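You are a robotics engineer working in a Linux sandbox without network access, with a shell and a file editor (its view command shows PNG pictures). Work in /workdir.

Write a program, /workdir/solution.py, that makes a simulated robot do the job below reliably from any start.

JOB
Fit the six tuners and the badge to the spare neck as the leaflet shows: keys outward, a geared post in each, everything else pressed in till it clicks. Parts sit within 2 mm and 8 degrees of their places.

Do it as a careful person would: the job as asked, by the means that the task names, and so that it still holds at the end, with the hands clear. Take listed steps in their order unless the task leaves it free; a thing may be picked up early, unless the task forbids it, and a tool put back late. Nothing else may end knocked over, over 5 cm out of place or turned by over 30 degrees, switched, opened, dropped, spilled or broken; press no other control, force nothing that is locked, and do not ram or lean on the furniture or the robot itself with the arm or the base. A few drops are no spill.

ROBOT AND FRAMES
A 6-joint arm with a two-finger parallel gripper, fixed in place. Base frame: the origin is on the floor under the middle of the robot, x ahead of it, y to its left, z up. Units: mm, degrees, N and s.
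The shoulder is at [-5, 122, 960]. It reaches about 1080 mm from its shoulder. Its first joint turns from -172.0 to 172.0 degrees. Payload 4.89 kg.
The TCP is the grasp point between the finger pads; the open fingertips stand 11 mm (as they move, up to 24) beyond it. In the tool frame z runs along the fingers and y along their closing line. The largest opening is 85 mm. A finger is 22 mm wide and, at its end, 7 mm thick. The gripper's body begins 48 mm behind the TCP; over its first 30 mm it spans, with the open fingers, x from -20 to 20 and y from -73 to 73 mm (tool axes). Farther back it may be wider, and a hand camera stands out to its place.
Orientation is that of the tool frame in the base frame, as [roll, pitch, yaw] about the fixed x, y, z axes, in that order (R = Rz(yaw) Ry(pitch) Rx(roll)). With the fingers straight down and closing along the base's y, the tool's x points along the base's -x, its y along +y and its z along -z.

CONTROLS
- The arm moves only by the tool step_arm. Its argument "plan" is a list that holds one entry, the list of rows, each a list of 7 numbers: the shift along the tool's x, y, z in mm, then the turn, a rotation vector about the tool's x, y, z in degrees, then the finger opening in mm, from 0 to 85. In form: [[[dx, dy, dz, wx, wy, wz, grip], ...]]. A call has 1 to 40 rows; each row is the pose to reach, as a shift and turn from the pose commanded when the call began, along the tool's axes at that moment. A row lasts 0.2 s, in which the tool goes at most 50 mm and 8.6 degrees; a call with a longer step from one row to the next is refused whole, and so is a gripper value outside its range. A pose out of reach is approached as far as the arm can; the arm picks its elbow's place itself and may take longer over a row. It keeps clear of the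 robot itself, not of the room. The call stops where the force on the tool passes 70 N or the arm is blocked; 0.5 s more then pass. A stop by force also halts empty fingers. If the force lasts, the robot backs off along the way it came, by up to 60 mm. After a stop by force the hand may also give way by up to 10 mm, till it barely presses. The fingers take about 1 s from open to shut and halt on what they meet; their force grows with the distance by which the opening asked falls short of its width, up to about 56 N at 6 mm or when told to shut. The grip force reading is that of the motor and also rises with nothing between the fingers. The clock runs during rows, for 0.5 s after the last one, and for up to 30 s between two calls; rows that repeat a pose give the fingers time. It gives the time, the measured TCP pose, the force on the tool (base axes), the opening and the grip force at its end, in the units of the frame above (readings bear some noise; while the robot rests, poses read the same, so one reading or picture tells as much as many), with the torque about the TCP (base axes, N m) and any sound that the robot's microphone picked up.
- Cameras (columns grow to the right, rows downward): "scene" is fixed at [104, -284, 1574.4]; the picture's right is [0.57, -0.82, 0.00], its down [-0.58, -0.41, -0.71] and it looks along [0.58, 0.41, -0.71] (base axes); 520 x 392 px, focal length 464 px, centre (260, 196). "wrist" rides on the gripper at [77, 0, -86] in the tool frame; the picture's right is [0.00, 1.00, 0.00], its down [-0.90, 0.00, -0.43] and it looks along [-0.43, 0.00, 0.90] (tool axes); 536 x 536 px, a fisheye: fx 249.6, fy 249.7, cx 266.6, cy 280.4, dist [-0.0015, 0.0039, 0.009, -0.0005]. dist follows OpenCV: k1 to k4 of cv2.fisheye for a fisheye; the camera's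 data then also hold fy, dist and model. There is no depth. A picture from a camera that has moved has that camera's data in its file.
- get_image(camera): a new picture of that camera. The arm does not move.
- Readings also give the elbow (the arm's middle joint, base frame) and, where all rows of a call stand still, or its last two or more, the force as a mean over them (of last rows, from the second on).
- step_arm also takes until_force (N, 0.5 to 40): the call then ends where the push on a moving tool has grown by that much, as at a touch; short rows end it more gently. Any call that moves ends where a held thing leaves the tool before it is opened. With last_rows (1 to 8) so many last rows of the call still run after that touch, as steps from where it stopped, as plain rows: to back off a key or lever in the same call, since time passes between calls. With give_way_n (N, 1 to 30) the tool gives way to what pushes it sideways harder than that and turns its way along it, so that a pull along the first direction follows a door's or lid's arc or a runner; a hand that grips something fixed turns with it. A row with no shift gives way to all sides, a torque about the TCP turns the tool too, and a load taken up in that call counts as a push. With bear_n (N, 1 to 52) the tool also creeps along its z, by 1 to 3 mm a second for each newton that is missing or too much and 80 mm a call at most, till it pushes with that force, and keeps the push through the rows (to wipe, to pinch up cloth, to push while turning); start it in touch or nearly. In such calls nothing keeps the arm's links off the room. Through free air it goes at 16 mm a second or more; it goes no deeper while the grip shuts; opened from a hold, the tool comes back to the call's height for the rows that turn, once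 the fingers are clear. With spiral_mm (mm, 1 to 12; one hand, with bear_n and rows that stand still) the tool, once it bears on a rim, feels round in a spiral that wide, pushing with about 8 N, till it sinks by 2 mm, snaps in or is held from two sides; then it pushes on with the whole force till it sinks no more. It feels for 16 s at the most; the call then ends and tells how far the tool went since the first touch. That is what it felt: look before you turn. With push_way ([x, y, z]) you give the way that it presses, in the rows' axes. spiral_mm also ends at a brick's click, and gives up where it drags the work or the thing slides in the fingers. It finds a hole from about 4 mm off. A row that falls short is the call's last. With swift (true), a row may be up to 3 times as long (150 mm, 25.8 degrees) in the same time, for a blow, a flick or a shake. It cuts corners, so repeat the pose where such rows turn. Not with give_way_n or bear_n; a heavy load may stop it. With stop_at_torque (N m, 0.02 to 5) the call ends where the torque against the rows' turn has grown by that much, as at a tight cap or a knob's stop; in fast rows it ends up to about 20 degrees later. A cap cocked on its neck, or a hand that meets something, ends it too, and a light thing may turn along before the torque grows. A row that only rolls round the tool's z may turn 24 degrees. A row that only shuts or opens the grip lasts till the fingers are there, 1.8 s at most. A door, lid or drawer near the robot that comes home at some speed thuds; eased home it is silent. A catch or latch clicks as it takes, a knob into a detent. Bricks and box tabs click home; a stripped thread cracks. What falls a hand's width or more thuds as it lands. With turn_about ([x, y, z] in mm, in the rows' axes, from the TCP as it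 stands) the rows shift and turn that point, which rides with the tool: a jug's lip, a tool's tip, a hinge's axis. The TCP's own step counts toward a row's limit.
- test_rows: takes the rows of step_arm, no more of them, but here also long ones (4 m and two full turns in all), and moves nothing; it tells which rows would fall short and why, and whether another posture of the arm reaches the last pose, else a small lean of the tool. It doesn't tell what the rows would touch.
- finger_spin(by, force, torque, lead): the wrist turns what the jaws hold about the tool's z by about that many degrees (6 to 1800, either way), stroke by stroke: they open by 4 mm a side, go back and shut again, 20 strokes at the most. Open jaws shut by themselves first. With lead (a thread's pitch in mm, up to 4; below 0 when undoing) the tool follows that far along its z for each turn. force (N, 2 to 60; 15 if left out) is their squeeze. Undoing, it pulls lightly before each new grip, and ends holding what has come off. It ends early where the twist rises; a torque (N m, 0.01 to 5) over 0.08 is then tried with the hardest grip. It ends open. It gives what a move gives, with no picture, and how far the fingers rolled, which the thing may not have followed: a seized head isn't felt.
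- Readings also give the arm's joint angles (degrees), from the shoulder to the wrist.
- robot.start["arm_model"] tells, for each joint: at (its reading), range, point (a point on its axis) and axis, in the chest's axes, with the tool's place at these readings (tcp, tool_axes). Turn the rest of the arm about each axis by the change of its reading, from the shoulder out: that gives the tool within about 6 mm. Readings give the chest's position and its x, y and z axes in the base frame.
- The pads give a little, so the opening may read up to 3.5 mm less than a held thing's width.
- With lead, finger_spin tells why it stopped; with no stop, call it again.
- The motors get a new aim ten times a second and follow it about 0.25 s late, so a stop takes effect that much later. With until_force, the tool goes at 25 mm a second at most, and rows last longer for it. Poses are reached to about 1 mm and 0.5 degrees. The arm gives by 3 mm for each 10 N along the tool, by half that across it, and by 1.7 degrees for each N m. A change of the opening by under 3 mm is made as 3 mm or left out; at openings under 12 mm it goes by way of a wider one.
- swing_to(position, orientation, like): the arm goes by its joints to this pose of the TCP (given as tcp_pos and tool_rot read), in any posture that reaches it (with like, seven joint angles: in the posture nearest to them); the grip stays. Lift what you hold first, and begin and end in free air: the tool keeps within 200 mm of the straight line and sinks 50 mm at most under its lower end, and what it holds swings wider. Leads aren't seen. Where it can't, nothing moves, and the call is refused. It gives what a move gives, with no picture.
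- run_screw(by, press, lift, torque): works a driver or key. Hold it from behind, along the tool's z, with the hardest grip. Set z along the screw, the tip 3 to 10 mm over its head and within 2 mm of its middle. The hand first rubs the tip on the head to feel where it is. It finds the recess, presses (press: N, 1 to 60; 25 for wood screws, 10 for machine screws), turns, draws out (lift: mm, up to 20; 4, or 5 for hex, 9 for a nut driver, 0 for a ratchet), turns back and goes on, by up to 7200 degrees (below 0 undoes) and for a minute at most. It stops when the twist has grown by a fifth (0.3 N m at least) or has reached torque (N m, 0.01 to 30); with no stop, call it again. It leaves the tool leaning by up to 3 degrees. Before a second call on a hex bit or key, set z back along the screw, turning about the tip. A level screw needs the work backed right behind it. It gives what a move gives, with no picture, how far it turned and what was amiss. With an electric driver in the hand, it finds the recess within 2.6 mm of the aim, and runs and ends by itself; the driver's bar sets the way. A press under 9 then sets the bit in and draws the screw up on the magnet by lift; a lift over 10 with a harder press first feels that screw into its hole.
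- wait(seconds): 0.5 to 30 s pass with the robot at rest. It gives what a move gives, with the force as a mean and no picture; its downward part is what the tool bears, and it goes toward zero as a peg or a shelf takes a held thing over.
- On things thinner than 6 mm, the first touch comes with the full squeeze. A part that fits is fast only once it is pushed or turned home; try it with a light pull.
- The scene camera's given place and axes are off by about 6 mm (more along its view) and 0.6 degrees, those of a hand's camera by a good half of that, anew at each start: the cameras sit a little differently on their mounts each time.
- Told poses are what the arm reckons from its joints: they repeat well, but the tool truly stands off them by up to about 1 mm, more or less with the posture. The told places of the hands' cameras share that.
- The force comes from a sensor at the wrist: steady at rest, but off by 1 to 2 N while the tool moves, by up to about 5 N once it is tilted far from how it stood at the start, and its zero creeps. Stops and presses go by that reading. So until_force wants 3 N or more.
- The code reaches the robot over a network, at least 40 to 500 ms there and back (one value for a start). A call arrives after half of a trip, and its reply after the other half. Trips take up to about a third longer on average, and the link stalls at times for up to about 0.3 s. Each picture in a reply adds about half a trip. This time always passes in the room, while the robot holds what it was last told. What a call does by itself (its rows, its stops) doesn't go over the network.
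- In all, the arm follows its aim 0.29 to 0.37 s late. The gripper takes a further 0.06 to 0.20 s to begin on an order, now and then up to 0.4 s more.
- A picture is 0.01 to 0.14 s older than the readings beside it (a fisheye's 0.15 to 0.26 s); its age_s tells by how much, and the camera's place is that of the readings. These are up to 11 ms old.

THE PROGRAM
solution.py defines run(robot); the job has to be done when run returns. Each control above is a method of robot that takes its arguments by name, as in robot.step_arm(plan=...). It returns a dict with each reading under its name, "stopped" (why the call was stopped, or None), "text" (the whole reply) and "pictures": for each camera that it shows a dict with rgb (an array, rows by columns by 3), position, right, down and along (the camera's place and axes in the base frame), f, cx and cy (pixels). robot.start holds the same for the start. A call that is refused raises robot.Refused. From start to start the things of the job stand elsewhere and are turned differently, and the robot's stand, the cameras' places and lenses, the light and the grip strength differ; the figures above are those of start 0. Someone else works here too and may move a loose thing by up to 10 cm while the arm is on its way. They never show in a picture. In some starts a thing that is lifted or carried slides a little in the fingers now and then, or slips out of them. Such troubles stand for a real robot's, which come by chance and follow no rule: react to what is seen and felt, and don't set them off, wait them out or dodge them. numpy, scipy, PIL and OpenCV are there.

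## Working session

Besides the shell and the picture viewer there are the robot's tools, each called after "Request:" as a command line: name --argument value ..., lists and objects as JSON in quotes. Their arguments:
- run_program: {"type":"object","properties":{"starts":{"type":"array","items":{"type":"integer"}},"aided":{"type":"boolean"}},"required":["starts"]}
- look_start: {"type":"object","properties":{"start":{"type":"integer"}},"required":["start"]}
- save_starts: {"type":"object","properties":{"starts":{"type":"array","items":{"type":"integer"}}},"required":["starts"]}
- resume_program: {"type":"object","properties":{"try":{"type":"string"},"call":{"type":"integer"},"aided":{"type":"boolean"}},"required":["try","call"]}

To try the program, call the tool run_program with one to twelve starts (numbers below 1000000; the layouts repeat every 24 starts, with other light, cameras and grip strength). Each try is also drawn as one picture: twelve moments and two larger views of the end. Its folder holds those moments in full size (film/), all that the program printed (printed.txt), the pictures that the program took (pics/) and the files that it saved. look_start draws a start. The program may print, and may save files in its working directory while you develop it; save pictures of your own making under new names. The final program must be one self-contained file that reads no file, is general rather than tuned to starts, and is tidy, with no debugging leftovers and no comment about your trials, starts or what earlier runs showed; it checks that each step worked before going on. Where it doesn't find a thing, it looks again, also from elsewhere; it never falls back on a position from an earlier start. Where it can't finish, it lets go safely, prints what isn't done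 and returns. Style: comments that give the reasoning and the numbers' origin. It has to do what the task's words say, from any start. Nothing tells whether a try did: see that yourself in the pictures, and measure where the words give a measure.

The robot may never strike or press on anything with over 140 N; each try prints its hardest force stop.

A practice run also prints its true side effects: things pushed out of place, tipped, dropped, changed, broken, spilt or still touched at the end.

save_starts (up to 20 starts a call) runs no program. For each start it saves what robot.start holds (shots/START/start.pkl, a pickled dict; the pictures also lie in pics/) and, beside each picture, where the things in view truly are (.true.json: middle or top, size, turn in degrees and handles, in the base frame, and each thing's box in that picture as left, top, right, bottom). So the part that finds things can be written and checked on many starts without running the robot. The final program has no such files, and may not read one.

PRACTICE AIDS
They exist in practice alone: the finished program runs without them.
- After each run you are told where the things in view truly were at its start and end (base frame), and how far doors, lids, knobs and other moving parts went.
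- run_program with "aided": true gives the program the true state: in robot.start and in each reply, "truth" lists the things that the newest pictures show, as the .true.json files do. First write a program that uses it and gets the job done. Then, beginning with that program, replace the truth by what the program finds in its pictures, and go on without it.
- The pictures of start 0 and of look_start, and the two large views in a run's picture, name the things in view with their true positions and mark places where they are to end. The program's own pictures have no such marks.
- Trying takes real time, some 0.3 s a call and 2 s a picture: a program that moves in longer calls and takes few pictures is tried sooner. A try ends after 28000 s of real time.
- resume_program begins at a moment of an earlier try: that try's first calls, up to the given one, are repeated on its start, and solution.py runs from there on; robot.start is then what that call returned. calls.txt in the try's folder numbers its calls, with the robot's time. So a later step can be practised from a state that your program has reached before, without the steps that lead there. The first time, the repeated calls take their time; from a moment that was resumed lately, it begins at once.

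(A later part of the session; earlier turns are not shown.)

```bash
cd /workdir; cat src/75_worker.py
```

```text
# ---------------------------------------------------------------- the hand's work

def between_pads(kind, frame):
    """A part's frame in the tool's, once the flat pads have centred its round wall."""
    axes = swing(frame[:3, 2], frame[:3, 2] * (1, 0, 1)) @ frame[:3, :3]
    return pose(carry(frame, kind.pivot) * (1, 0, 1) - axes @ kind.pivot, axes)


class Worker:
    """Looking, taking and putting. Each step checks its outcome and raises Setback if it is wrong."""

    def __init__(self, arm, bench):
        self.arm, self.bench, self.planner = arm, bench, Planner(arm, bench)
        self.load, self.width = None, 0  # the part in the hand, in the tool's frame, and its width there
        self.lost = []                   # parts that have gone astray, each where it was last known

    def ill_held(self):
        # The pads give by up to 3.5 mm.
        return self.load is not None and not -4 < self.arm.width - self.width < 2.5

    def check_load(self):
        if self.ill_held():
            raise Setback(f"the {self.load.shape.name} is not in the fingers as it should be")

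    def move(self, *goals):
        stopped = self.arm.move(*goals)
        self.check_load()
        if stopped:
            raise Setback(stopped)

    def feel(self, *goals, force=5, pace=2.0):
        """Creep through the goals until something is touched. Returns how far short of the last that was.

        At 2 mm a row the arm's lag lets it run on by 3 mm, which it yields under 10 N.
        """
        stopped = self.arm.move(*goals, pace=pace, until_force=force)
        self.check_load()
        return np.linalg.norm(self.arm.tool[:3, 3] - goals[-1][:3, 3]) if stopped else 0

    def press(self, force, rows=None, **options):
        """Bear straight down."""
        way = self.arm.aim[:3, :3].T @ -EZ
        self.arm.send([self.arm.aim] * 5 if rows is None else rows, bear_n=force, push_way=way.tolist(), **options)
        self.check_load()

    def travel(self, goal):
        stops = self.planner.route(goal, self.load)
        if stops is None:
            raise Setback("there is no clear way")
        self.move(*stops)

    def back_off(self):
        """From wherever a step ended, get the hand to a safe height."""
        if self.ill_held():
            # What the fingers hold in free air has only shifted, and is not to be dropped from there.
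            width = np.clip(self.arm.width, 0, 85)
            if width > 4 and self.planner.room(self.arm.tool[None], width, self.bench.solids(), 12)[0] > 10:
                self.width = width
            else:
                self.lost.append(self.let_go())
        # After a hard push the arm has up to 27 mm of spring to undo, so the first move may fall short.
        for _ in range(2):
            if self.planner.aloft(self.arm.aim, self.load)[2, 3] > self.arm.aim[2, 3] + 3:
                back = self.arm.aim if self.load else self.arm.aim @ pose(-APPROACH * EZ)
                self.arm.move(back, self.planner.aloft(back, self.load), pace=10)

    def look_at(self, point, distance=72, bearings=(-110, 0, 110)):
        """Views of the point, one along each bearing, as far as they can be had.

        A disc that is seen from one side only looks the same as one tilted the other way.
        """
        views = []
        for bearing in bearings:
            goal = self.planner.outlook(point, distance, bearing, [view.eye for view in views])
            stops = None if goal is None else self.planner.route(goal)
            if stops:
                self.move(*stops)
                if self.arm.opening < 85:
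                    self.arm.grip(85)
                views.append(self.arm.look())
        return views

    def approach(self, thing, plan):
        """Bring the fingers to the planned pose at a loose part. Returns the part's frame as it then shows."""
        kind, back = thing.shape, plan.pick @ pose(-APPROACH * EZ)
        self.arm.grip(gaping(plan.width))
        self.travel(self.planner.aloft(back))
        if self.feel(back, force=8, pace=5) > 3:
            raise Setback(f"something is in the way to the {kind.name}")
        # A last look from this posture cancels the arm's own error, and shows if the part has been moved.
        # One view cannot tell the height, so that is kept.
        score, frame = refine(kind, thing.frame, [self.arm.look()], hiders=self.bench.hiders(thing.middle),
                              slack=(2, 2, 0.02, 0.02, 0.02, 3))
        if score < 0.3 * thing.score:
            raise Setback(f"the {kind.name} is no longer where it was")
        pick = frame @ inverse(thing.frame) @ plan.pick
        if self.feel(pick @ pose(-APPROACH / 2 * EZ), pick) > 3:
            raise Setback(f"the fingers met something on their way to the {kind.name}")
        return frame

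    def take(self, thing, plan):
        """Grip a loose part and lift it."""
        kind = thing.shape
        frame = self.approach(thing, plan)
        self.arm.grip(0)
        self.bench.loose.remove(thing)
        held = inverse(self.arm.tool) @ frame
        self.load = Thing(kind, between_pads(kind, held) if plan.on_wall else held, thing.score)
        # The width of any other grip is known to 2 mm only; none is under 5.
        self.width = plan.width if plan.on_wall else np.clip(self.arm.width, max(plan.width - 2, 5), plan.width + 1)
        self.check_load()
        stops = [shifted(self.arm.aim, offset) for offset in self.planner.way_out(thing, self.arm.aim, plan.width)]
        if self.feel(*stops, self.planner.aloft(stops[-1], self.load), force=20, pace=5) > 5:
            self.lost.append(self.let_go())
            raise Setback(f"the {kind.name} is caught on something")

    def drag(self, thing, plan):
        """Draw a part into the open under the shut fingertips, whose rubber holds it better than the bench does."""
        frame, shift = self.approach(thing, plan), (plan.target - thing.frame)[:3, 3]
        self.press(8)
        self.press(8, self.arm.linkage.path(self.arm.aim, shifted(self.arm.aim, shift), 3))
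        self.bench.loose.remove(thing)
        self.bench.loose.append(Thing(thing.shape, shifted(frame, shift), thing.score))
        self.back_off()

    def regard_load(self, doubtful):
        """Measure how the part sits in the fingers, as it may have slid or swivelled.

        Shifts along the line of sight hardly show. The pads let it turn about their closing line and its own axis.
        """
        kind, frame = self.load.shape, self.load.frame
        view, tool = self.arm.look(), self.arm.tool
        sight = unit((self.load.middle - self.arm.mount[:3, 3]) * (1, 0, 1))
        axes = block_diag(*(tool[:3, :3] @ np.array([np.cross(EY, way), EY, way]).T for way in (sight, frame[:3, 2])))
        # A post's faint shaft misleads a wide search, so that waits until there is doubt.
        slips = lattice([0, -3, 3, -6, 6], [0, -8, 8, -16, 16])[:None if doubtful or kind is not POST else 1]
        fits = [refine(kind, shifted(tool @ swivelled(kind, frame, swivel * EY), slide * axes[:3, 0]), [view],
                       slack=(3, 0.1, 0.5, 0.1, 2 if kind.keyed else 0.5, 5), axes=axes)[1] for slide, swivel in slips]
        # A slip has to fit clearly better than none, the more so the plainer the part's outline is.
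        merits = np.array([support(kind, fit, [view]) for fit in fits])
        merits[0] += (0.1 if kind.keyed else 0.6) * abs(merits[0])
        self.load = Thing(kind, between_pads(kind, inverse(tool) @ fits[merits.argmax()]), self.load.score)

    def short_of(self, target):
        """How far the load is over this frame."""
        return (self.arm.tool @ self.load.frame - target)[2, 3]

    def hover(self, target):
        """Carry the load to a safe height over the target frame."""
        over = shifted(target, EZ * (self.load.shape.lead + 6))
        self.travel(self.planner.aloft(over @ inverse(self.load.frame), self.load))

    def lower(self, target):
        """Take the load straight down until it is at the target frame or touches."""
        goal = target @ inverse(self.load.frame)
        self.feel(shifted(goal, EZ * (self.load.shape.lead + 6)), goal)

    def let_go(self):
        """Open the fingers. Returns the part where it was let go."""
        thing = Thing(self.load.shape, self.arm.tool @ self.load.frame, self.load.score)
        self.load = None
        self.arm.grip(min(gaping(max(self.width, self.arm.width)), 85))
        return thing

    def twist(self, target):
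        """Turn a tuner to and fro under a light push until its pin, which allows 1.5 degrees, drops into its hole."""
        pivot = pose((self.arm.tool @ self.load.frame)[:3, 3])
        for by in (2.5, -5, 7.5, -10):
            if not 2.7 < self.short_of(target) < 7.5:
                return
            turns = pose(axes=turn(EZ * by * np.minimum(np.arange(1, 10) / 6, 1)[:, None]))
            self.press(8, pivot @ turns @ inverse(pivot) @ self.arm.aim)

    def insert(self, target, within):
        """Get the load into its hole, to within so many mm of the target frame, feeling round for it if need be."""
        for again in (False, True):
            self.hover(target)
            self.regard_load(again)
            self.lower(target)
            # A harder push on the rim would swivel the part in the fingers.
            if self.short_of(target) > min(within, 3):
                self.press(10, spiral_mm=5 if again else 3)
            if self.load.shape.keyed:
                self.twist(target)
            if self.arm.clicked or self.short_of(target) < within:
                return
            self.back_off()
            if not self.load:
                break
        raise Setback("the part does not go in")

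    def set_aside(self, target):
        """Lay the load on the bench, or stand a post in the rack."""
        if self.load.shape is POST and self.bench.in_socket(Thing(POST, target)):
            self.insert(target, 26)
        else:
            self.hover(target)
            self.lower(target)
        self.bench.loose.append(self.let_go())
        self.back_off()

    def tamp(self, thing):
        """Press a part home with the shut fingertips, as a grip slides before a stiff fit gives."""
        touch = self.planner.tamping(carry(thing.frame, EZ * thing.shape.bounds[1, 2]))
        if touch is None:
            raise Setback(f"there is no room to press the {thing.shape.name} home")
        self.arm.grip(0)
        self.travel(self.planner.aloft(shifted(touch, 10 * EZ)))
        self.feel(touch)
        # The fits take up to 45 N, and the push takes a second to build up.
        self.press(52, [self.arm.aim] * 10)
        self.back_off()
```

```bash
cd /workdir; cat src/80_job.py; cat dev.py dev_rec.py lib.py t_n.py
```

```text
# ---------------------------------------------------------------- the job

def locate(arm):
    """Find the neck and calibrate the hand's camera on it. Returns (the neck's frame, the views taken)."""
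    def look_from(neck, eye, yaw=0, tilt=0):
        goal = neck @ tool_pose((0, 0, 0), yaw, tilt)
        goal[:3, 3] = carry(neck, eye) - goal[:3, :3] @ arm.mount[:3, 3]
        if not arm.linkage.solve(goal)[1]:
            return []
        stopped = arm.move(goal)
        if stopped:
            raise Setback(stopped)
        return [arm.look()]

    # The neck's contrast is 0.45 or more; the red carpet reaches 0.25.
    contrast, neck = find_neck([View(picture) for picture in arm.robot.start["pictures"].values()])
    for along in (60, -40, 160):
        if contrast < 0.3:
            neck = flat_pose(*(arm.linkage.base + (700, along, 0))[:2], BENCH_HEIGHT)
        contrast, neck = find_neck(look_from(neck, (-120, along, 320)) or [arm.look()])
        if contrast < 0.3:
            continue
        views = []
        for yaw, tilt, height in ((0, 0, 210), (60, 22, 175), (75, 0, 195), (140, 0, 195), (0, -12, 220),
                                  (-140, 0, 195), (-75, 0, 195), (-60, 22, 175), (0, 25, 165)):
            views += look_from(neck, turn(EZ * yaw) @ (-45 - 1.5 * tilt, 0, height) - 15 * EY, yaw, tilt)
        holes = max((find_holes(neck, view, 60) for view in views[:3]), key=lambda found: found[0])[1]
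        solution = calibrate(views, flat_pose(*holes[:3, 3], yaw_of(holes)), arm.mount)
        if solution:
            neck, arm.mount = solution
            return neck, views
    raise Setback("the neck was not found")


class Job:
    def __init__(self, arm, neck):
        self.arm, self.bench = arm, Bench(neck)
        self.worker = Worker(arm, self.bench)
        self.planner = self.worker.planner
        # Each new search looks from another side, so that glare and shadows fall elsewhere.
        self.bearings = itertools.cycle((0, 100, -100))

    def sweep(self, points, bearing):
        """One view of each of these points of the bench that lies in the open."""
        return [view for point in points[self.bench.free(points)]
                for view in self.worker.look_at(point, 135, [bearing])]

    def survey(self, views=()):
        """Look the whole bench over, in rows close enough for every place to show in several views."""
        bench, views, ys, bearing = self.bench, list(views), np.arange(-330, 500, 135), next(self.bearings)
        for rows in ([(-65, ys[::-1]), (-195, ys)], [(65, ys[::-1]), (180, ys)]):
            for x, row in rows:
                views += self.sweep(carry(bench.frame, lattice([x], row, [0])), bearing)
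            # The far rows pass near the leaflet, so it is looked for before them too.
            bench.find_fixtures(views)
        bench.loose = []
        bench.find_parts(views, [kind for kind in KINDS if bench.vacant(kind)])
        bench.find_parts(views, [kind for kind in KINDS if bench.lacks(kind)], thorough=True)

    def search_for(self, thing):
        """Look for a part, lying any way, within 130 mm of where it was: it may have been moved by 100."""
        bench, kind = self.bench, thing.shape
        # One that left the fingers over its seat may well have fallen in.
        if any(self.finish(kind, seat) for seat in bench.vacant(kind)
               if np.linalg.norm((seat[:3, 3] - thing.frame[:3, 3])[:2]) < 15):
            return
        x, y, _ = bench.local(thing.middle)
        views = self.worker.look_at(carry(bench.frame, (x, y, 20)), 90, (-110, 110))
        views += self.sweep(carry(bench.frame, lattice([x - 70, x + 70], [y - 100, y, y + 100], [0])), 0)
        if bench.fixtures_stand(views):
            bench.find_parts(views, [kind], thing.middle, 130, thorough=True)
            bench.admit([bench.fit(thing, views)])
        else:
            self.survey(views)

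    def inspect(self, thing):
        """Look closely from three sides. Returns the part as it really lies."""
        bench = self.bench
        bench.tried.append(thing.middle)
        found = bench.identify(thing, self.worker.look_at(thing.top))
        bench.loose.remove(thing)
        if found:
            bench.loose = [other for other in bench.loose if not other.overlaps(found)] + [found]
        if not found or found.shape is not thing.shape:
            # One that never was clear is not worth a search.
            if thing.score > CLEAR + 0.05:
                self.worker.lost.append(thing)
            raise Setback(f"there is no {thing.shape.name} where one was expected")
        return found

    def choose(self, kind):
        """The most promising loose part of this kind. One on or by the head comes first, as it is in the way."""
        bench = self.bench
        if all(bench.tries(thing) % 4 == 3 for thing in bench.parts(kind)):
            self.survey()
        return max(bench.parts(kind), default=None,
                   key=lambda thing: bench.promise(thing) + 0.5 * (HEAD_HOLES.distance(bench.local(thing.middle)) < 50))

    def plan(self, thing, seat, detour):
        """The plans to fit the part, and to move it to a better place, with the detour's cost added to that."""
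        planner = self.planner
        # In a tight corner, the outlines of the hand and the arm are drawn ever closer.
        for planner.slim in (0, 4, 8, 12):
            fitting = Plan() if seat is None else planner.fitting(thing, seat)
            # No move costs less than 6.
            moving = planner.setting_aside(thing, fitting.cost - detour) if fitting.cost - detour > 6 else Plan()
            if min(fitting.cost - detour, moving.cost) > 30:
                moving = min(moving, planner.dragging(thing), key=lambda plan: plan.cost)
            moving.cost += detour
            if min(fitting.cost, moving.cost) < np.inf:
                return fitting, moving
        raise Setback(f"there is no room to grip the {thing.shape.name}")

    def bring(self, thing, seat, detour):
        """Fit the part. If that is harder by more than the detour, or no seat is given, move it to a better place."""
        worker, planner = self.worker, self.planner
        fitting, moving = self.plan(thing, seat, detour)
        plan = moving if moving.cost < fitting.cost else fitting
        planner.failed.append(plan.pick)
        if not plan.width:
            worker.drag(thing, plan)
            return
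        worker.take(thing, plan)
        planner.failed.pop()
        if plan is moving:
            worker.set_aside(plan.target)
        else:
            self.seat_load(seat, plan.target)

    def seat_load(self, seat, target):
        """Put the part in the hand into its seat, and see it home."""
        worker, kind = self.worker, self.worker.load.shape
        # With 9 of its shaft's 36 mm in the bore, a post drops home by itself. A click is due 2 mm short of the seat.
        worker.insert(target, (27 if kind is POST else 3.5) - (target - seat)[2, 3])
        if kind is not POST and not self.arm.clicked:
            worker.press(30)  # what a grip can push without sliding
        thing = worker.let_go()
        worker.back_off()
        if not self.finish(kind, seat, overhead=True):
            worker.lost.append(thing)
            raise Setback(f"the {kind.name} is not in its seat")

    def finish(self, kind, seat, overhead=False):
        """If a part is in this seat, press it home where it still needs that. Returns whether it is then fitted."""
        bench, thing = self.bench, Thing(kind, seat, CLEAR)
        if kind is POST or not self.arm.clicked:
            if not (overhead and bench.shows_seated(kind, seat, [self.arm.look()])
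                    or bench.shows_seated(kind, seat, self.worker.look_at(thing.top))):
                return False
        if kind is not POST:
            # One that clicks while it is cocked pops out as the hand leaves, and takes another push.
            for _ in range(3):
                if not self.arm.clicked:
                    self.worker.tamp(thing)
            if not self.arm.clicked:
                bench.loose.append(thing)
                raise Setback(f"the {kind.name} does not click, and has to be set in anew")
        self.arm.clicked = False
        bench.fitted.append(thing)
        bench.loose = [other for other in bench.loose if not other.overlaps(thing)]
        return True

    def free_hand(self):
        """Get the hand to a safe height, and empty."""
        worker = self.worker
        worker.back_off()
        if worker.load:
            worker.set_aside(self.planner.laying_down(worker.load, worker.width))

    def persist(self, step, done, tries):
        """Repeat a step until it is done, recovering from setbacks. Returns whether it got done."""
        for attempt in range(tries):
            try:
                self.free_hand()
                while self.worker.lost:
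                    self.search_for(self.worker.lost.pop())
                if not done():
                    step(attempt)
                if done():
                    return True
            except Setback as setback:
                print(f"Setback: {setback}.")
        return False

    def clear_head(self):
        """Move away the parts that would be hard to grip under the fitted keys."""
        bench = self.bench
        tuners = [Thing(kind, seat) for kind in (TREBLE, BASS) for seat in bench.vacant(kind)]

        @functools.cache
        def covered(thing):
            if min(tuner.distance(np.r_[thing.middle[:2], tuner.middle[2]]) for tuner in tuners) > 35:
                return False
            # An easy grip costs about 8, and 5 more are worth the extra move.
            limit = min(self.planner.setting_aside(thing).cost, 8 + uprighting(thing.frame[2, 2])) + 5
            bench.fitted = tuners
            plan = self.planner.setting_aside(thing, limit)
            bench.fitted = []
            return plan.pick is None

        def step(_):
            thing = min(filter(covered, bench.likely()), key=lambda thing: self.planner.setting_aside(thing).cost)
            self.bring(self.inspect(thing), None, 0)

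        self.persist(step, lambda: not any(map(covered, bench.likely())), 10)

    def fit_one(self, kind):
        """Fill one more seat with a part of this kind."""
        bench, count = self.bench, len(self.bench.fitted)

        def step(attempt):
            thing = self.choose(kind)
            if thing and (attempt < 5 or attempt % 5):
                self.bring(self.inspect(thing), bench.vacant(kind)[0], 10 + 2 * attempt)
            elif not any(self.finish(kind, seat) for seat in bench.vacant(kind)) and not thing:
                raise Setback(f"no loose {kind.name} is to be seen")

        if not self.persist(step, lambda: len(bench.fitted) > count, 30):
            raise Setback(f"a {kind.name} could not be fitted")

    def go_over(self):
        """If a pop has not been made good, press the parts again until it is. A push on a cap reaches its tuner."""
        due = sum(thing.shape is not POST for thing in self.bench.fitted)
        tops = itertools.cycle(thing for thing in self.bench.fitted if thing.shape in (CAP, BADGE))
        if not self.persist(lambda _: self.worker.tamp(next(tops)), lambda: self.arm.clicks >= due, 14):
            raise Setback("a part has come loose and does not click again")

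    def do(self, views):
        self.persist(lambda _: self.survey(views), lambda: self.bench.loose, 3)
        self.clear_head()
        for kind in KINDS:
            while self.bench.vacant(kind):
                self.fit_one(kind)
        self.go_over()

    def withdraw(self):
        """Lay down what the hand may still hold, and take it clear of the work."""
        self.worker.lost = []
        hub = self.planner.hub
        self.persist(lambda _: self.worker.travel(hub),
                     lambda: np.linalg.norm((self.arm.tool - hub)[:3, 3]) < 10, 4)


def run(robot):
    arm = Arm(robot)
    try:
        neck, views = locate(arm)
    except Setback as setback:
        print(f"Nothing is fitted: {setback}.")
        return
    job = Job(arm, neck)
    try:
        job.do(views)
        print("All parts are fitted.")
    except Setback as setback:
        undone = [f"{len(job.bench.vacant(kind))} x {kind.name}" for kind in KINDS if job.bench.vacant(kind)]
        print(f"Stopping: {setback}. Not fitted: {', '.join(undone) or 'that part'}.")
    finally:
        job.withdraw()


# ======== DEV ONLY
import pickle, time, traceback
_log = open('dev.log', 'w'); _pics = []; _t0 = time.time(); _S = {'neck': np.eye(4), 'depth': 0}
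np.set_printoptions(precision=1, suppress=True, linewidth=200)
def _p(*a): print('%4.0f' % (time.time() - _t0), ' ' * _S['depth'], *a, file=_log, flush=True)
def _f(x):
    if isinstance(x, Thing):
        f = inverse(_S['neck']) @ x.frame
        return f"<{getattr(x.shape, 'name', '?')} {carry(f, x.shape.middle)} tilt {angle(f[:3, 2], EZ):.0f} key {np.degrees(np.arctan2(f[1, 1], f[0, 1])):.0f} s{x.score:.2f}>"
    if isinstance(x, Plan):
        return f"<plan {x.cost:.1f} w{x.width}" + (f" tilt {angle(x.pick[:3, 2], -EZ):.0f}" if x.pick is not None else '') + '>'
    if isinstance(x, Kind): return x.name
    if isinstance(x, np.ndarray) and x.shape == (4, 4): return f"@{(inverse(_S['neck']) @ x)[:3, 3]}"
    if isinstance(x, np.ndarray) and x.shape == (3,): return f"{carry(inverse(_S['neck']), x)}"
    if isinstance(x, float): return '%.2f' % x
    if isinstance(x, (list, tuple, np.ndarray)): return f'[{len(x)}]'
    return str(x)[:40]
def _wrap(cls, name, before=True, after=True):
    fn = getattr(cls, name)
    def w(self, *a, **k):
        if before: _p('>' + name, *map(_f, a))
        _S['depth'] += 1
        try: r = fn(self, *a, **k)
        except Exception as e:
            _S['depth'] -= 1; _p('!' + name, repr(e)[:150]); raise
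        _S['depth'] -= 1
        if after and r is not None: _p('<' + name, _f(r))
        return r
    setattr(cls, name, w)
for _n in 'survey search_for fit_one clear_head go_over withdraw'.split(): _wrap(Job, _n)
for _n in 'tamp drag'.split(): _wrap(Worker, _n)
for _n in 'inspect bring'.split(): _wrap(Job, _n, False)
_wrap(Worker, 'let_go', False); _wrap(Bench, 'fixtures_stand', False)
_take = Worker.take
def _take2(self, thing, plan):
    _p('take', _f(plan), '->', _f(Thing(thing.shape, plan.target)))
    try: _take(self, thing, plan)
    finally:
        if not plan.on_wall: _p('   width', self.arm.width, 'of', plan.width)
Worker.take = _take2
def _dev():
    send, look, init, regard, find_parts = Arm.send, Arm.look, Job.__init__, Worker.regard_load, Bench.find_parts
    def send_(self, tools, **o):
        r = send(self, tools, **o); d = self.reading; _S['calls'] = _S.get('calls', 0) + 1
        if 'bear_n' in o or r or 'heard' in d['text']:
            extra = [l for l in d['text'].splitlines() if l.startswith('heard')]
            _p(f"send#{_S['calls']} t{d['time_s']}", {k: v for k, v in o.items() if k != 'push_way'}, _f(self.tool), 'off', self.tool[:3, 3] - tools[-1][:3, 3], 'tilt %.0f' % angle(self.tool[:3, 2], -EZ), 'F', d.get('mean force', d['force']), 'w', d['grip_width'], extra, (r or '').split(': ', 1)[-1][:45])
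< truncated lines 311-353 >
...0.0106, 146.223], [0.0022, 1.0, -0.0003, -154.0175], [0.0106, 0.0002, 0.9999, 36.1924], [0.0, 0.0, 0.0, 1.0]]), (3, [[1.0, -0.0027, 0.0002, 60.5432], [0.0027, 1.0, 0.0001, -242.0824], [-0.0002, -0.0001, 1.0, 23.5046], [0.0, 0.0, 0.0, 1.0]]), (3, [[1.0, -0.003, 0.0012, 17.6862], [0.003, 1.0, 0.0005, -242.7671], [-0.0012, -0.0005, 1.0, 23.2905], [0.0, 0.0, 0.0, 1.0]]), (3, [[1.0, -0.0029, 0.0017, -153.9156], [0.0029, 1.0, -0.0011, -246.8808], [-0.0017, 0.0011, 1.0, 23.4727], [0.0, 0.0, 0.0, 1.0]]), (3, [[1.0, -0.0026, 0.0021, -111.2066], [0.0026, 1.0, -0.0005, -245.9452], [-0.0021, 0.0005, 1.0, 23.7841], [0.0, 0.0, 0.0, 1.0]]), (3, [[1.0, -0.0022, 0.0021, -24.9392], [0.0022, 1.0, -0.0006, -243.7964], [-0.0021, 0.0006, 1.0, 23.3821], [0.0, 0.0, 0.0, 1.0]]), (3, [[1.0, -0.003, 0.0014, -68.3082], [0.003, 1.0, 0.0014, -245.0412], [-0.0014, -0.0014, 1.0, 23.4277], [0.0, 0.0, 0.0, 1.0]]), (4, [[1.0, -0.0031, 0.0012, -84.7489], [0.0031, 1.0, 0.0015, -85.1882], [-0.0012, -0.0015, 1.0, 6.8566], [0.0, 0.0, 0.0, 1.0]])], 21: [(0, [[-0.0069, 0.9995, 0.0293, -155.682], [-0.9996, -0.0061, -0.0277, 174.6852], [-0.0275, -0.0295, 0.9992, 19.9628], [0.0, 0.0, 0.0, 1.0]]), (0, [[0.6669, 0.4364, 0.604, -128.0878], [-0.199, 0.8854, -0.42, 467.521], [-0.7181, 0.1599, 0.6773, 10.8432], [0.0, 0.0, 0.0, 1.0]]), (0, [[-0.9282, -0.1592, -0.3363, -231.3788], [0.1989, -0.9762, -0.0868, -17.3851], [-0.3145, -0.1475, 0.9378, 10.8704], [0.0, 0.0, 0.0, 1.0]]), (1, [[-0.94, 0.009, 0.3411, -76.0014], [-0.0574, -0.9896, -0.1321, -66.6648], [0.3364, -0.1438, 0.9307, 10.8145], [0.0, 0.0, 0.0, 1.0]]), (1, [[0.6883, -0.0413, -0.7242, -74.9429], [-0.0863, 0.9866, -0.1382, 55.8938], [0.7203, 0.1576, 0.6756, 10.1298], [0.0, 0.0, 0.0, 1.0]]), (1, [[0.6951, -0.1498, -0.7031, -246.4345],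 [-0.01, 0.9759, -0.2178, 310.8796], [0.7188, 0.1584, 0.6769, 10.3332], [0.0, 0.0, 0.0, 1.0]]), (2, [[1.0, -0.0025, -0.0024, 221.3265], [0.0025, 1.0, -0.0025, -204.9722], [0.0024, 0.0025, 1.0, 36.5819], [0.0, 0.0, 0.0, 1.0]]), (2, [[1.0, -0.0031, 0.0022, 110.6617], [0.0031, 0.9999, -0.0116, -35.9233], [-0.0021, 0.0116, 0.9999, 36.4507], [0.0, 0.0, 0.0, 1.0]]), (2, [[0.9999, -0.0032, 0.0126, 70.1729], [0.0033, 0.9999, -0.0127, -40.4649], [-0.0125, 0.0127, 0.9998, 36.2361], [0.0, 0.0, 0.0, 1.0]]), (2, [[1.0, -0.0027, 0.0029, -258.813], [0.0028, 0.9999, -0.0137, 64.2571], [-0.0029, 0.0137, 0.9999, 36.3312], [0.0, 0.0, 0.0, 1.0]]), (2, [[1.0, -0.0025, -0.0067, 55.2086], [0.0025, 1.0, 0.0044, 62.5028], [0.0067, -0.0044, 1.0, 35.7671], [0.0, 0.0, 0.0, 1.0]]), (2, [[1.0, -0.0023, -0.0063, -96.1471], [0.0023, 1.0, -0.0002, -18.8599], [0.0063, 0.0002, 1.0, 36.5314], [0.0, 0.0, 0.0, 1.0]]), (3, [[1.0, -0.003, 0.0018, -92.0399], [0.003, 1.0, -0.0008, -222.7317], [-0.0018, 0.0008, 1.0, 23.2365], [0.0, 0.0, 0.0, 1.0]]), (3, [[1.0, -0.003, 0.001, -177.5819], [0.003, 1.0, -0.0015, -214.9996], [-0.001, 0.0015, 1.0, 23.531], [0.0, 0.0, 0.0, 1.0]]), (3, [[1.0, -0.0032, 0.0014, -6.2463], [0.0032, 1.0, -0.0004, -229.9989], [-0.0014, 0.0004, 1.0, 23.5488], [0.0, 0.0, 0.0, 1.0]]), (3, [[1.0, -0.0031, 0.0003, 36.3931], [0.0031, 1.0, 0.0001, -233.8851], [-0.0003, -0.0001, 1.0, 23.6598], [0.0, 0.0, 0.0, 1.0]]), (3, [[1.0, -0.003, 0.0016, -134.8074], [0.003, 1.0, -0.0005, -218.9456], [-0.0016, 0.0005, 1.0, 23.4818], [0.0, 0.0, 0.0, 1.0]]), (3, [[1.0, -0.003, 0.0016, -49.1293], [0.003, 1.0, -0.0014, -226.2297], [-0.0016, 0.0014, 1.0, 23.5937], [0.0, 0.0, 0.0, 1.0]]), (4, [[1.0, -0.0024, -0.0007, -47.337], [0.0024, 1.0, -0.0015, 222.4211], [0.0007, 0.0015, 1.0, 6.2034], [0.0, 0.0, 0.0, 1.0]])], 22: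 [(0, [[-0.0098, 0.9993, 0.0351, -147.0626], [-0.9999, -0.0094, -0.0124, 85.0824], [-0.0121, -0.0352, 0.9993, 19.9642], [0.0, 0.0, 0.0, 1.0]]), (0, [[0.0692, -0.9879, -0.1388, -143.1058], [0.9412, 0.0185, 0.3374, 425.8237], [-0.3308, -0.154, 0.9311, 11.4536], [0.0, 0.0, 0.0, 1.0]]), (0, [[0.5795, -0.375, 0.7236, -41.3094], [0.3549, 0.9154, 0.1902, 338.0912], [-0.7337, 0.1466, 0.6635, 11.0069], [0.0, 0.0, 0.0, 1.0]]), (1, [[0.0055, -0.9994, -0.0346, -146.6334], [0.9998, 0.0061, -0.0184, 135.1597], [0.0186, -0.0345, 0.9992, 20.4059], [0.0, 0.0, 0.0, 1.0]]), (1, [[0.0068, -0.9995, -0.0324, -146.0758], [0.9997, 0.0076, -0.0246, 235.3687], [0.0249, -0.0323, 0.9992, 20.579], [0.0, 0.0, 0.0, 1.0]]), (1, [[0.6906, 0.0317, -0.7225, -252.4937], [-0.1295, 0.9883, -0.0804, 209.1529], [0.7115, 0.1491, 0.6867, 10.6681], [0.0, 0.0, 0.0, 1.0]]), (2, [[1.0, 0.0009, 0.003, -252.8072], [-0.0009, 0.9997, 0.0248, -250.8742], [-0.003, -0.0248, 0.9997, 36.3575], [0.0, 0.0, 0.0, 1.0]]), (2, [[0.9999, 0.0009, -0.0105, -233.4779], [-0.0007, 0.9999, 0.0137, -173.4734], [0.0105, -0.0137, 0.9999, 36.4627], [0.0, 0.0, 0.0, 1.0]]), (2, [[1.0, 0.001, 0.0087, -71.4778], [-0.0011, 0.9999, 0.0104, -113.1458], [-0.0087, -0.0104, 0.9999, 36.4051], [0.0, 0.0, 0.0, 1.0]]), (2, [[1.0, 0.0009, -0.004, -102.2433], [-0.0009, 1.0, 0.0092, -40.4971], [0.004, -0.0092, 0.9999, 35.7734], [0.0, 0.0, 0.0, 1.0]]), (2, [[1.0, 0.0011, 0.0044, -183.2708], [-0.0012, 1.0, 0.0058, -105.2299], [-0.0044, -0.0059, 1.0, 36.3385], [0.0, 0.0, 0.0, 1.0]]), (2, [[1.0, 0.001, 0.0047, -177.7808], [-0.001, 1.0, -0.0015, 12.9878], [-0.0047, 0.0015, 1.0, 36.082], [0.0, 0.0, 0.0, 1.0]]), (3, [[1.0, 0.0006, 0.0005, -144.1055], [-0.0006, 1.0, 0.0007, -231.1234], [-0.0005, -0.0007, 1.0, 23.6146], [0.0, 0.0, 0.0, 1.0]]), (3, [[1.0, 0.0003, -0.0004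, -15.2131], [-0.0003, 1.0, 0.0013, -232.4886], [0.0004, -0.0013, 1.0, 23.6134], [0.0, 0.0, 0.0, 1.0]]), (3, [[1.0, 0.0007, -0.0005, 27.744], [-0.0007, 1.0, 0.0017, -232.6913], [0.0005, -0.0016, 1.0, 23.5922], [0.0, 0.0, 0.0, 1.0]]), (3, [[1.0, 0.0006, -0.0004, -101.032], [-0.0006, 1.0, 0.0024, -231.5373], [0.0004, -0.0024, 1.0, 23.8894], [0.0, 0.0, 0.0, 1.0]]), (3, [[1.0, 0.0004, 0.0006, -187.1407], [-0.0004, 1.0, 0.0009, -230.7977], [-0.0006, -0.0009, 1.0, 23.8233], [0.0, 0.0, 0.0, 1.0]]), (3, [[1.0, 0.0007, -0.0009, -58.0565], [-0.0007, 1.0, 0.0019, -231.8348], [0.0009, -0.0019, 1.0, 23.6573], [0.0, 0.0, 0.0, 1.0]]), (4, [[1.0, 0.0007, -0.0007, -67.1843], [-0.0007, 1.0, -0.0025, 105.9377], [0.0007, 0.0025, 1.0, 6.0788], [0.0, 0.0, 0.0, 1.0]])], 23: [(0, [[-0.033, -0.9846, -0.1716, -58.7145], [0.9506, -0.0839, 0.2987, 11.1592], [-0.3085, -0.1533, 0.9388, 10.7721], [0.0, 0.0, 0.0, 1.0]]), (0, [[-0.437, -0.856, -0.2762, -45.1109], [0.842, -0.4973, 0.2092, 337.6382], [-0.3164, -0.1411, 0.9381, 10.9634], [0.0, 0.0, 0.0, 1.0]]), (0, [[0.8807, 0.3031, 0.3639, -152.5609], [-0.3328, 0.9428, 0.0199, 460.0321], [-0.3371, -0.1387, 0.9312, 11.3816], [0.0, 0.0, 0.0, 1.0]]), (1, [[0.0132, 0.9681, -0.2502, -73.5655], [-0.6878, 0.1904, 0.7005, 221.6481], [0.7258, 0.1628, 0.6684, 10.5552], [0.0, 0.0, 0.0, 1.0]]), (1, [[-0.7509, -0.6345, 0.1832, -244.5519], [0.5653, -0.761, -0.3184, 209.4972], [0.3415, -0.1355, 0.9301, 10.7671], [0.0, 0.0, 0.0, 1.0]]), (1, [[-0.7891, -0.5771, 0.2106, -240.592], [0.5081, -0.8058, -0.3043, -18.9233], [0.3453, -0.1331, 0.929, 10.9169], [0.0, 0.0, 0.0, 1.0]]), (2, [[1.0, -0.003, -0.0073, -163.7537], [0.0029, 0.9999, -0.014, -3.632], [0.0073, 0.014, 0.9999, 36.7601], [0.0, 0.0, 0.0, 1.0]]), (2, [[0.9996, -0.0026, 0.0272, -222.8975], [0.0029, 0.9999, -0.011,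 -202.9662], [-0.0271, 0.0111, 0.9996, 37.2803], [0.0, 0.0, 0.0, 1.0]]), (2, [[0.9999, -0.0034, 0.0128, -132.7847], [0.0031, 0.9997, 0.0223, -131.454], [-0.0128, -0.0223, 0.9997, 36.7743], [0.0, 0.0, 0.0, 1.0]]), (2, [[1.0, -0.0032, 0.0012, -7.0877], [0.0032, 1.0, 0.0071, -311.9713], [-0.0013, -0.0071, 1.0, 36.5283], [0.0, 0.0, 0.0, 1.0]]), (2, [[1.0, -0.003, -0.0063, -97.5499], [0.003, 1.0, 0.0024, -110.4795], [0.0063, -0.0025, 1.0, 36.878], [0.0, 0.0, 0.0, 1.0]]), (2, [[0.9999, -0.0039, -0.0097, 79.7393], [0.0038, 1.0, -0.0064, -46.0182], [0.0097, 0.0064, 0.9999, 35.9379], [0.0, 0.0, 0.0, 1.0]]), (3, [[1.0, -0.0041, -0.0016, 40.1845], [0.0041, 1.0, 0.0013, -248.9667], [0.0016, -0.0013, 1.0, 23.4918], [0.0, 0.0, 0.0, 1.0]]), (3, [[1.0, -0.0035, -0.0001, -2.4601], [0.0035, 1.0, 0.0011, -244.9209], [0.0001, -0.0011, 1.0, 23.6403], [0.0, 0.0, 0.0, 1.0]]), (3, [[1.0, -0.0034, 0.0011, -45.0987], [0.0034, 1.0, 0.0003, -240.8613], [-0.0011, -0.0003, 1.0, 24.1057], [0.0, 0.0, 0.0, 1.0]]), (3, [[1.0, -0.0031, -0.001, -88.1391], [0.0031, 1.0, 0.001, -237.4564], [0.001, -0.001, 1.0, 23.6384], [0.0, 0.0, 0.0, 1.0]]), (3, [[1.0, -0.0033, -0.0006, -130.9016], [0.0033, 1.0, -0.0004, -233.263], [0.0006, 0.0004, 1.0, 23.7229], [0.0, 0.0, 0.0, 1.0]]), (3, [[1.0, -0.0027, -0.0007, -173.6284], [0.0027, 1.0, -0.0008, -229.0366], [0.0007, 0.0008, 1.0, 23.9761], [0.0, 0.0, 0.0, 1.0]]), (4, [[1.0, -0.0037, 0.0005, -220.8762], [0.0037, 1.0, 0.0003, -125.4984], [-0.0005, -0.0003, 1.0, 6.9631], [0.0, 0.0, 0.0, 1.0]])]}
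def run(robot):
    arm=Arm(robot); neck,views=locate(arm); job=Job(arm,neck); B=job.bench
    fp=Bench.find_parts; Bench.find_parts=lambda *a,**k:None
    job.survey(views); n=len(_pics)
    T=[np.array(t['centre']) for p in _pics for t in p[3] or [] if 'post' in t['name'] or ' tuner' in t['name']]
    T=B.local(np.array(T))
    def miss(s): return sum(np.linalg.norm(T-carry(np.array(f),KINDS[k].middle),axis=1).min() for k,f in _L[s] if k<3)
    s=min(_L,key=miss); B.loose=[Thing(KINDS[k],neck@np.array(f),.5) for k,f in _L[s]]
    caps=B.parts(CAP); close=[]
    for t in sorted([t for t in B.loose if t.shape is not CAP]+[min(caps,key=lambda t:B.local(t.middle)[0]),max(caps,key=lambda t:B.local(t.middle)[0])],key=lambda t:B.local(t.middle)[1]):
        close.append((KINDS.index(t.shape),t.frame,[v.index for v in job.worker.look_at(t.top)]))
    print(s,miss(s),len(_pics))
    pickle.dump(dict(pics=_pics,neck=neck,mount=arm.mount,n=n,close=close,layout=s,parts=[(KINDS.index(t.shape),t.frame) for t in B.loose],
        fixtures=[(list(Bench.USUAL).index(k),t.frame) for k,t in B.fixtures.items()]),open('dev.pkl','wb'))
import glob,pickle,time,json,sys
for _f in sorted(glob.glob('/workdir/src/*.py')): exec(compile(open(_f).read(),_f,'exec'))
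np.set_printoptions(precision=1,suppress=True,linewidth=170)
def mont(ims,fn,nc):
    ims=list(ims)
    while len(ims)%nc: ims.append(ims[0]*0)
    cv2.imwrite(fn,np.ascontiguousarray(np.vstack([np.hstack(ims[i:i+nc]) for i in range(0,len(ims),nc)])[...,::-1]))
def label(im,t):
    im=np.ascontiguousarray(im); cv2.putText(im,str(t),(4,16),0,.5,(0,0,0),3); cv2.putText(im,str(t),(4,16),0,.5,(255,255,255),1); return im
def plane(v,F,a,b,res,grid=None):
    """picture on the xy plane of frame F; columns: a range along x, rows: b range along y"""
    G=lattice(np.arange(*b,res),np.arange(*a,res),[0])[:,[1,0,2]].reshape(len(np.arange(*b,res)),-1,3)
    im=sample(v.rgb,v.project(carry(F,G)))
    if grid:
        for x in np.arange(np.ceil(a[0]/grid)*grid,a[1],grid): im[::3,int((x-a[0])/res)]=(0,255,0) if x==0 else 255
        for y in np.arange(np.ceil(b[0]/grid)*grid,b[1],grid): im[int((y-b[0])/res),::3]=(0,255,0) if y==0 else 255
    return im
def survey(s,kinds=('sur','cal','high')):
    M,F,fn=pickle.load(open('/workdir/MF.pkl','rb'))[s]; L=pickle.load(open('/workdir/'+fn,'rb'))
    tr={}
    for x in L:
        for t in x[4] or []: tr[(t['name'],tuple(np.round(np.array(t['centre'])/6)))]=t
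    T=[]
    for t in tr.values():
        if not any(u['name']==t['name'] and np.linalg.norm(np.subtract(u['centre'],t['centre']))<5 for u in T): T.append(t)
    return F,[View(p,T_@M,T_,w) for n,p,T_,w,_ in L if n in kinds],T
def mosaic(V,F,a,b,z,res,grid=None,power=6):
    G=lattice(np.arange(*b,res),np.arange(*a,res),[z])[:,[1,0,2]].reshape(len(np.arange(*b,res)),-1,3); X=carry(F,G); S=0;W=1e-30
    for v in V:
        uv=v.project(X); w=sample(v.usable,uv)*(100/np.linalg.norm(X-v.eye,axis=2))**power; S=S+w[...,None]*sample(v.rgb,uv); W=W+w
    im=np.uint8(255*(S/W[...,None]/255)**.7)
    if grid:
        for x in np.arange(np.ceil(a[0]/grid)*grid,a[1],grid): im[::4,int((x-a[0])/res)]=(0,255,0) if x==0 else 255
        for y in np.arange(np.ceil(b[0]/grid)*grid,b[1],grid): im[int((y-b[0])/res),::4]=(0,255,0) if y==0 else 255
    return im
def crop(v,X,mm=45,sz=240,things=(),gamma=.7):
    uv=v.project(X); h=mm*250/np.linalg.norm(v.eye-X); k=sz/(2*h)
    im=cv2.warpAffine(np.uint8(255*(v.rgb/255)**gamma),np.array([[k,0,sz/2-k*uv[0]],[0,k,sz/2-k*uv[1]]]),(sz,sz),flags=cv2.INTER_CUBIC)
    for t in things:
        for q in (v.project(carry(t.frame,t.shape.outline(carry(inverse(t.frame),v.eye))[0]))-uv)*k+sz/2: cv2.circle(im,(int(round(q[0])),int(round(q[1]))),0,(0,255,255),-1)
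    return im
def bench(s):
    F,V,T=survey(s,('sur','cal')); B=Bench(shifted(F,[0,0,-49])); B.fixtures={sh:Thing(sh,f) for sh,f in zip(B.USUAL,pickle.load(open('/workdir/FX.pkl','rb'))[s])}
    B.loose=[Thing(KINDS[k],f,c) for k,f,c in pickle.load(open(f'/tmp/loose{s}.pkl','rb'))]
    return B,V,T
class Lazy:
    def __init__(s,D): s.D=D; s.c={}
    def __len__(s): return len(s.D['pics'])
    def __getitem__(s,i):
        if isinstance(i,slice): return [s[k] for k in range(*i.indices(len(s)))]
        if i not in s.c:
            p,T,w,_=s.D['pics'][i]; p=dict(p,rgb=cv2.imread(f"{s.D['dir']}/w{i:03d}.png")[...,::-1]); s.c[i]=View(p,T@s.D['mount'],T,w)
        return s.c[i]
def load(run):
    D=pickle.load(open(glob.glob(f'/workdir/runs/{run}/dev.pkl')[0],'rb')); D['V']=Lazy(D); D['dir']=glob.glob(f'/workdir/runs/{run}')[0]; return D
def heldpics(D,sel=None,sz=200,over=True):
    ims=[]
    for i,k,a,b in D['held']:
        if sel is None or sel(i,KINDS[k]):
            v=D['V'][i]; t=Thing(KINDS[k],v.tool@b); ims.append(label(crop(v,t.middle,32 if k<3 else 22,sz,[t] if over else []),i))
    return ims
def bench_of(D):
    B=Bench(D['neck']); B.fixtures={list(B.USUAL)[k]:Thing(list(B.USUAL)[k],f) for k,f in D['fixtures']}; return B
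def show(B,x):
    f=inverse(B.frame)@x.frame
    return f"<{x.shape.name} {carry(f,x.shape.middle)} tilt {angle(f[:3,2],EZ):.0f} key {np.degrees(np.arctan2(f[1,1],f[0,1])):.0f} s{x.score:.2f}>"
class FakeRobot:
    def __init__(s,n): s.start=pickle.load(open(f'/workdir/shots/{n}/start.pkl','rb'))
def job_of(n,B):
    arm=Arm(FakeRobot(n)); J=Job(arm,B.frame); J.bench.fixtures,J.bench.loose=B.fixtures,B.loose; return J
from lib import *
# the close looks with the lowest clarity at the known poses
rows=[]
for r in sys.argv[1:]:
    D=load(r); B=bench_of(D)
    for k,f,idx in D['close']:
        V=[D['V'][i] for i in idx]; t=B.fit(Thing(KINDS[k],f),V)
        raw=refine(t.shape,t.frame,V,hiders=B.hiders(t.middle),slack=(1,1,1,1,1,1))[0]
        rows.append((raw,t.score,r,show(B,t),[label(crop(v,t.middle,38,200,gamma=1),f'{r[9:]} {i} {raw:.2f}') for i,v in zip(idx,V)]))
rows.sort(key=lambda r:r[0])
for r in rows[:16]: print('%.2f %.2f'%r[:2],*r[2:4])
mont([im for r in rows[:12] for im in (r[4]*3)[:3]],'v/a.png',9)
```

```bash
cd /workdir; sed -n 40,200p dev.py | cut -c1-260; cat ed.py
```

```text
    finally:
        if not plan.on_wall: _p('   width', self.arm.width, 'of', plan.width)
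Worker.take = _take2
def _dev():
    send, look, init, regard, find_parts = Arm.send, Arm.look, Job.__init__, Worker.regard_load, Bench.find_parts
    def send_(self, tools, **o):
        r = send(self, tools, **o); d = self.reading; _S['calls'] = _S.get('calls', 0) + 1
        if 'bear_n' in o or r or 'heard' in d['text']:
            extra = [l for l in d['text'].splitlines() if l.startswith('heard')]
            _p(f"send#{_S['calls']} t{d['time_s']}", {k: v for k, v in o.items() if k != 'push_way'}, _f(self.tool), 'off', self.tool[:3, 3] - tools[-1][:3, 3], 'tilt %.0f' % angle(self.tool[:3, 2], -EZ), 'F', d.get('mean force', d['force']), 'w', d['grip_widt
        return r
    def look_(self):
        r = self.call(self.robot.get_image, camera='wrist'); pic = r['pictures']['wrist']; _S['calls'] = _S.get('calls', 0) + 1
        _S['truth'] = r.get('truth'); v = View(pic, self.tool @ self.mount, self.tool, self.width); v.index = len(_pics)
        small = {k: x for k, x in pic.items() if k != 'rgb'}; cv2.imwrite(f'w{len(_pics):03d}.png', np.asarray(pic['rgb'])[..., 2::-1])
        _pics.append((small, self.tool, self.width, r.get('truth')))
        return v
    def init_(self, arm, neck):
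        _S['neck'] = neck; _S['job'] = self; _p('neck', neck[:3, 3], yaw_of(neck), 'mount', arm.mount[:3, 3]); init(self, arm, neck)
    def regard_(self, *A):
        a = self.load; regard(self, *A); b = self.load; d = inverse(a.frame) @ b.frame
        _S.setdefault('held', []).append((len(_pics) - 1, KINDS.index(a.shape), a.frame, b.frame))
        tr = [t for t in _S['truth'] or [] if np.linalg.norm(t['centre'] - carry(self.arm.tool, b.middle)) < 15]
        _p(f'regard pic{len(_pics) - 1} moved', b.middle - a.middle, a.frame[:3, :3] @ turn_of(d[:3, :3]), 'lean %.0f' % angle(b.frame[:3, 2], -EZ),
           *[f"truth-est {self.arm.tool[:3, :3].T @ (t['centre'] - carry(self.arm.tool, b.middle))} tilt {t.get('tilt')} vs {angle((self.arm.tool @ b.frame)[:3, 2], EZ):.0f}" for t in tr])
    def find_parts_(self, *a, **k):
        find_parts(self, *a, **k)
        for kind in a[1]: _p('found', *[_f(t).replace(kind.name, kind.name[:2]) for t in self.loose if t.shape is kind], k or '')
    Arm.send, Arm.look, Job.__init__, Worker.regard_load, Bench.find_parts = send_, look_, init_, regard_, find_parts_
    seated = Bench.shows_seated
    def seated_(self, kind, seat, views):
        r = seated(self, kind, seat, views); _S.setdefault('seated', []).append(([v.index for v in views], KINDS.index(kind), seat, r)); _p('seated', [v.index for v in views], r); return r
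    Bench.shows_seated = seated_
    global refine
    refine0 = refine
    def refine_(shape, frame, views, *a, **k):
        r = refine0(shape, frame, views, *a, **k)
        import sys
        if sys._getframe(1).f_code.co_name == 'approach':
            _p(f'lastlook pic{views[0].index} s{r[0]:.2f} moved', carry(r[1], shape.middle) - carry(frame, shape.middle), turn_of(r[1][:3, :3] @ frame[:3, :3].T))
            _S.setdefault('last', []).append((views[0].index, KINDS.index(shape), frame, r[1]))
        return r
    refine = refine_
_dev()
_run = run
def run(robot):
    try: _run(robot)
    except Exception: traceback.print_exc(file=_log); print(traceback.format_exc()[-400:])
    _p('end'); j = _S.get('job')
    pickle.dump(dict(pics=_pics, neck=_S['neck'], mount=j and j.arm.mount, held=_S.get('held'), seated=_S.get('seated'), last=_S.get('last'),
                     fixtures=j and [(list(Bench.USUAL).index(k), t.frame) for k, t in j.bench.fixtures.items()]), open('dev.pkl', 'wb'))
def sub(fn,a,b,n=1):
    fn='/workdir/src/'+fn if '/' not in fn and fn[0].isdigit() else fn
    s=open(fn).read(); assert s.count(a)>=1,(fn,a)
    assert n==0 or s.count(a)==n,(fn,a,s.count(a))
    open(fn,'w').write(s.replace(a,b))
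def between(fn,a,b,new):
    """replace from the start of a up to (not including) b; b=None: to the end"""
    fn='/workdir/src/'+fn if '/' not in fn and fn[0].isdigit() else fn
    s=open(fn).read(); assert s.count(a)==1,(fn,a,s.count(a)); i=s.index(a); j=len(s) if b is None else s.index(b,i+1)
    open(fn,'w').write(s[:i]+new+s[j:])
```

```bash
cd /workdir; export OMP_NUM_THREADS=1 OPENBLAS_NUM_THREADS=1; time python t_n.py 028_start99 028_start138 028_start168 028_start172 028_start177 028_start144
```

```text
0.19 0.19 028_start99 <bass tuner [-225.2  -24.3    8.8] tilt 20 key -124 s0.19>
0.27 0.27 028_start138 <treble tuner [-215.8    9.7    9.5] tilt 26 key -169 s0.27>
0.27 0.27 028_start168 <treble tuner [-241.7  -18.2    9.8] tilt 22 key 136 s0.27>
0.32 0.32 028_start144 <post [-137.3    9.7   22.7] tilt 0 key 90 s0.32>
0.32 0.32 028_start168 <post [  46.5 -323.9   23.1] tilt 0 key 90 s0.32>
0.34 0.34 028_start99 <post [ 185.8 -241.5   22.8] tilt 4 key 90 s0.34>
0.34 0.34 028_start99 <post [-239.5 -279.5   21.7] tilt 1 key 90 s0.34>
0.36 0.36 028_start99 <post [   1.7 -329.5   23. ] tilt 0 key 90 s0.36>
0.38 0.37 028_start168 <cap [-163.  -226.6   22.7] tilt 0 key 90 s0.37>
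0.38 0.38 028_start168 <post [-136.7   11.2   23. ] tilt 1 key 90 s0.38>
0.42 0.42 028_start172 <post [62.1 -8.4 22.3] tilt 2 key 90 s0.42>
0.43 0.43 028_start99 <post [ -70.7 -143.8   23.1] tilt 1 key 90 s0.43>
0.44 0.44 028_start99 <treble tuner [-137.9   71.8   21.6] tilt 3 key 0 s0.44>
0.44 0.45 028_start177 <post [62.1 36.2 22.9] tilt 1 key 90 s0.45>
0.45 0.45 028_start144 <post [  49.2 -323.3   22.4] tilt 1 key 90 s0.45>
0.45 0.45 028_start99 <bass tuner [-56.2 256.4  12. ] tilt 47 key -52 s0.45>
real	0m38.695s
user	0m34.001s
sys	0m4.530s
```

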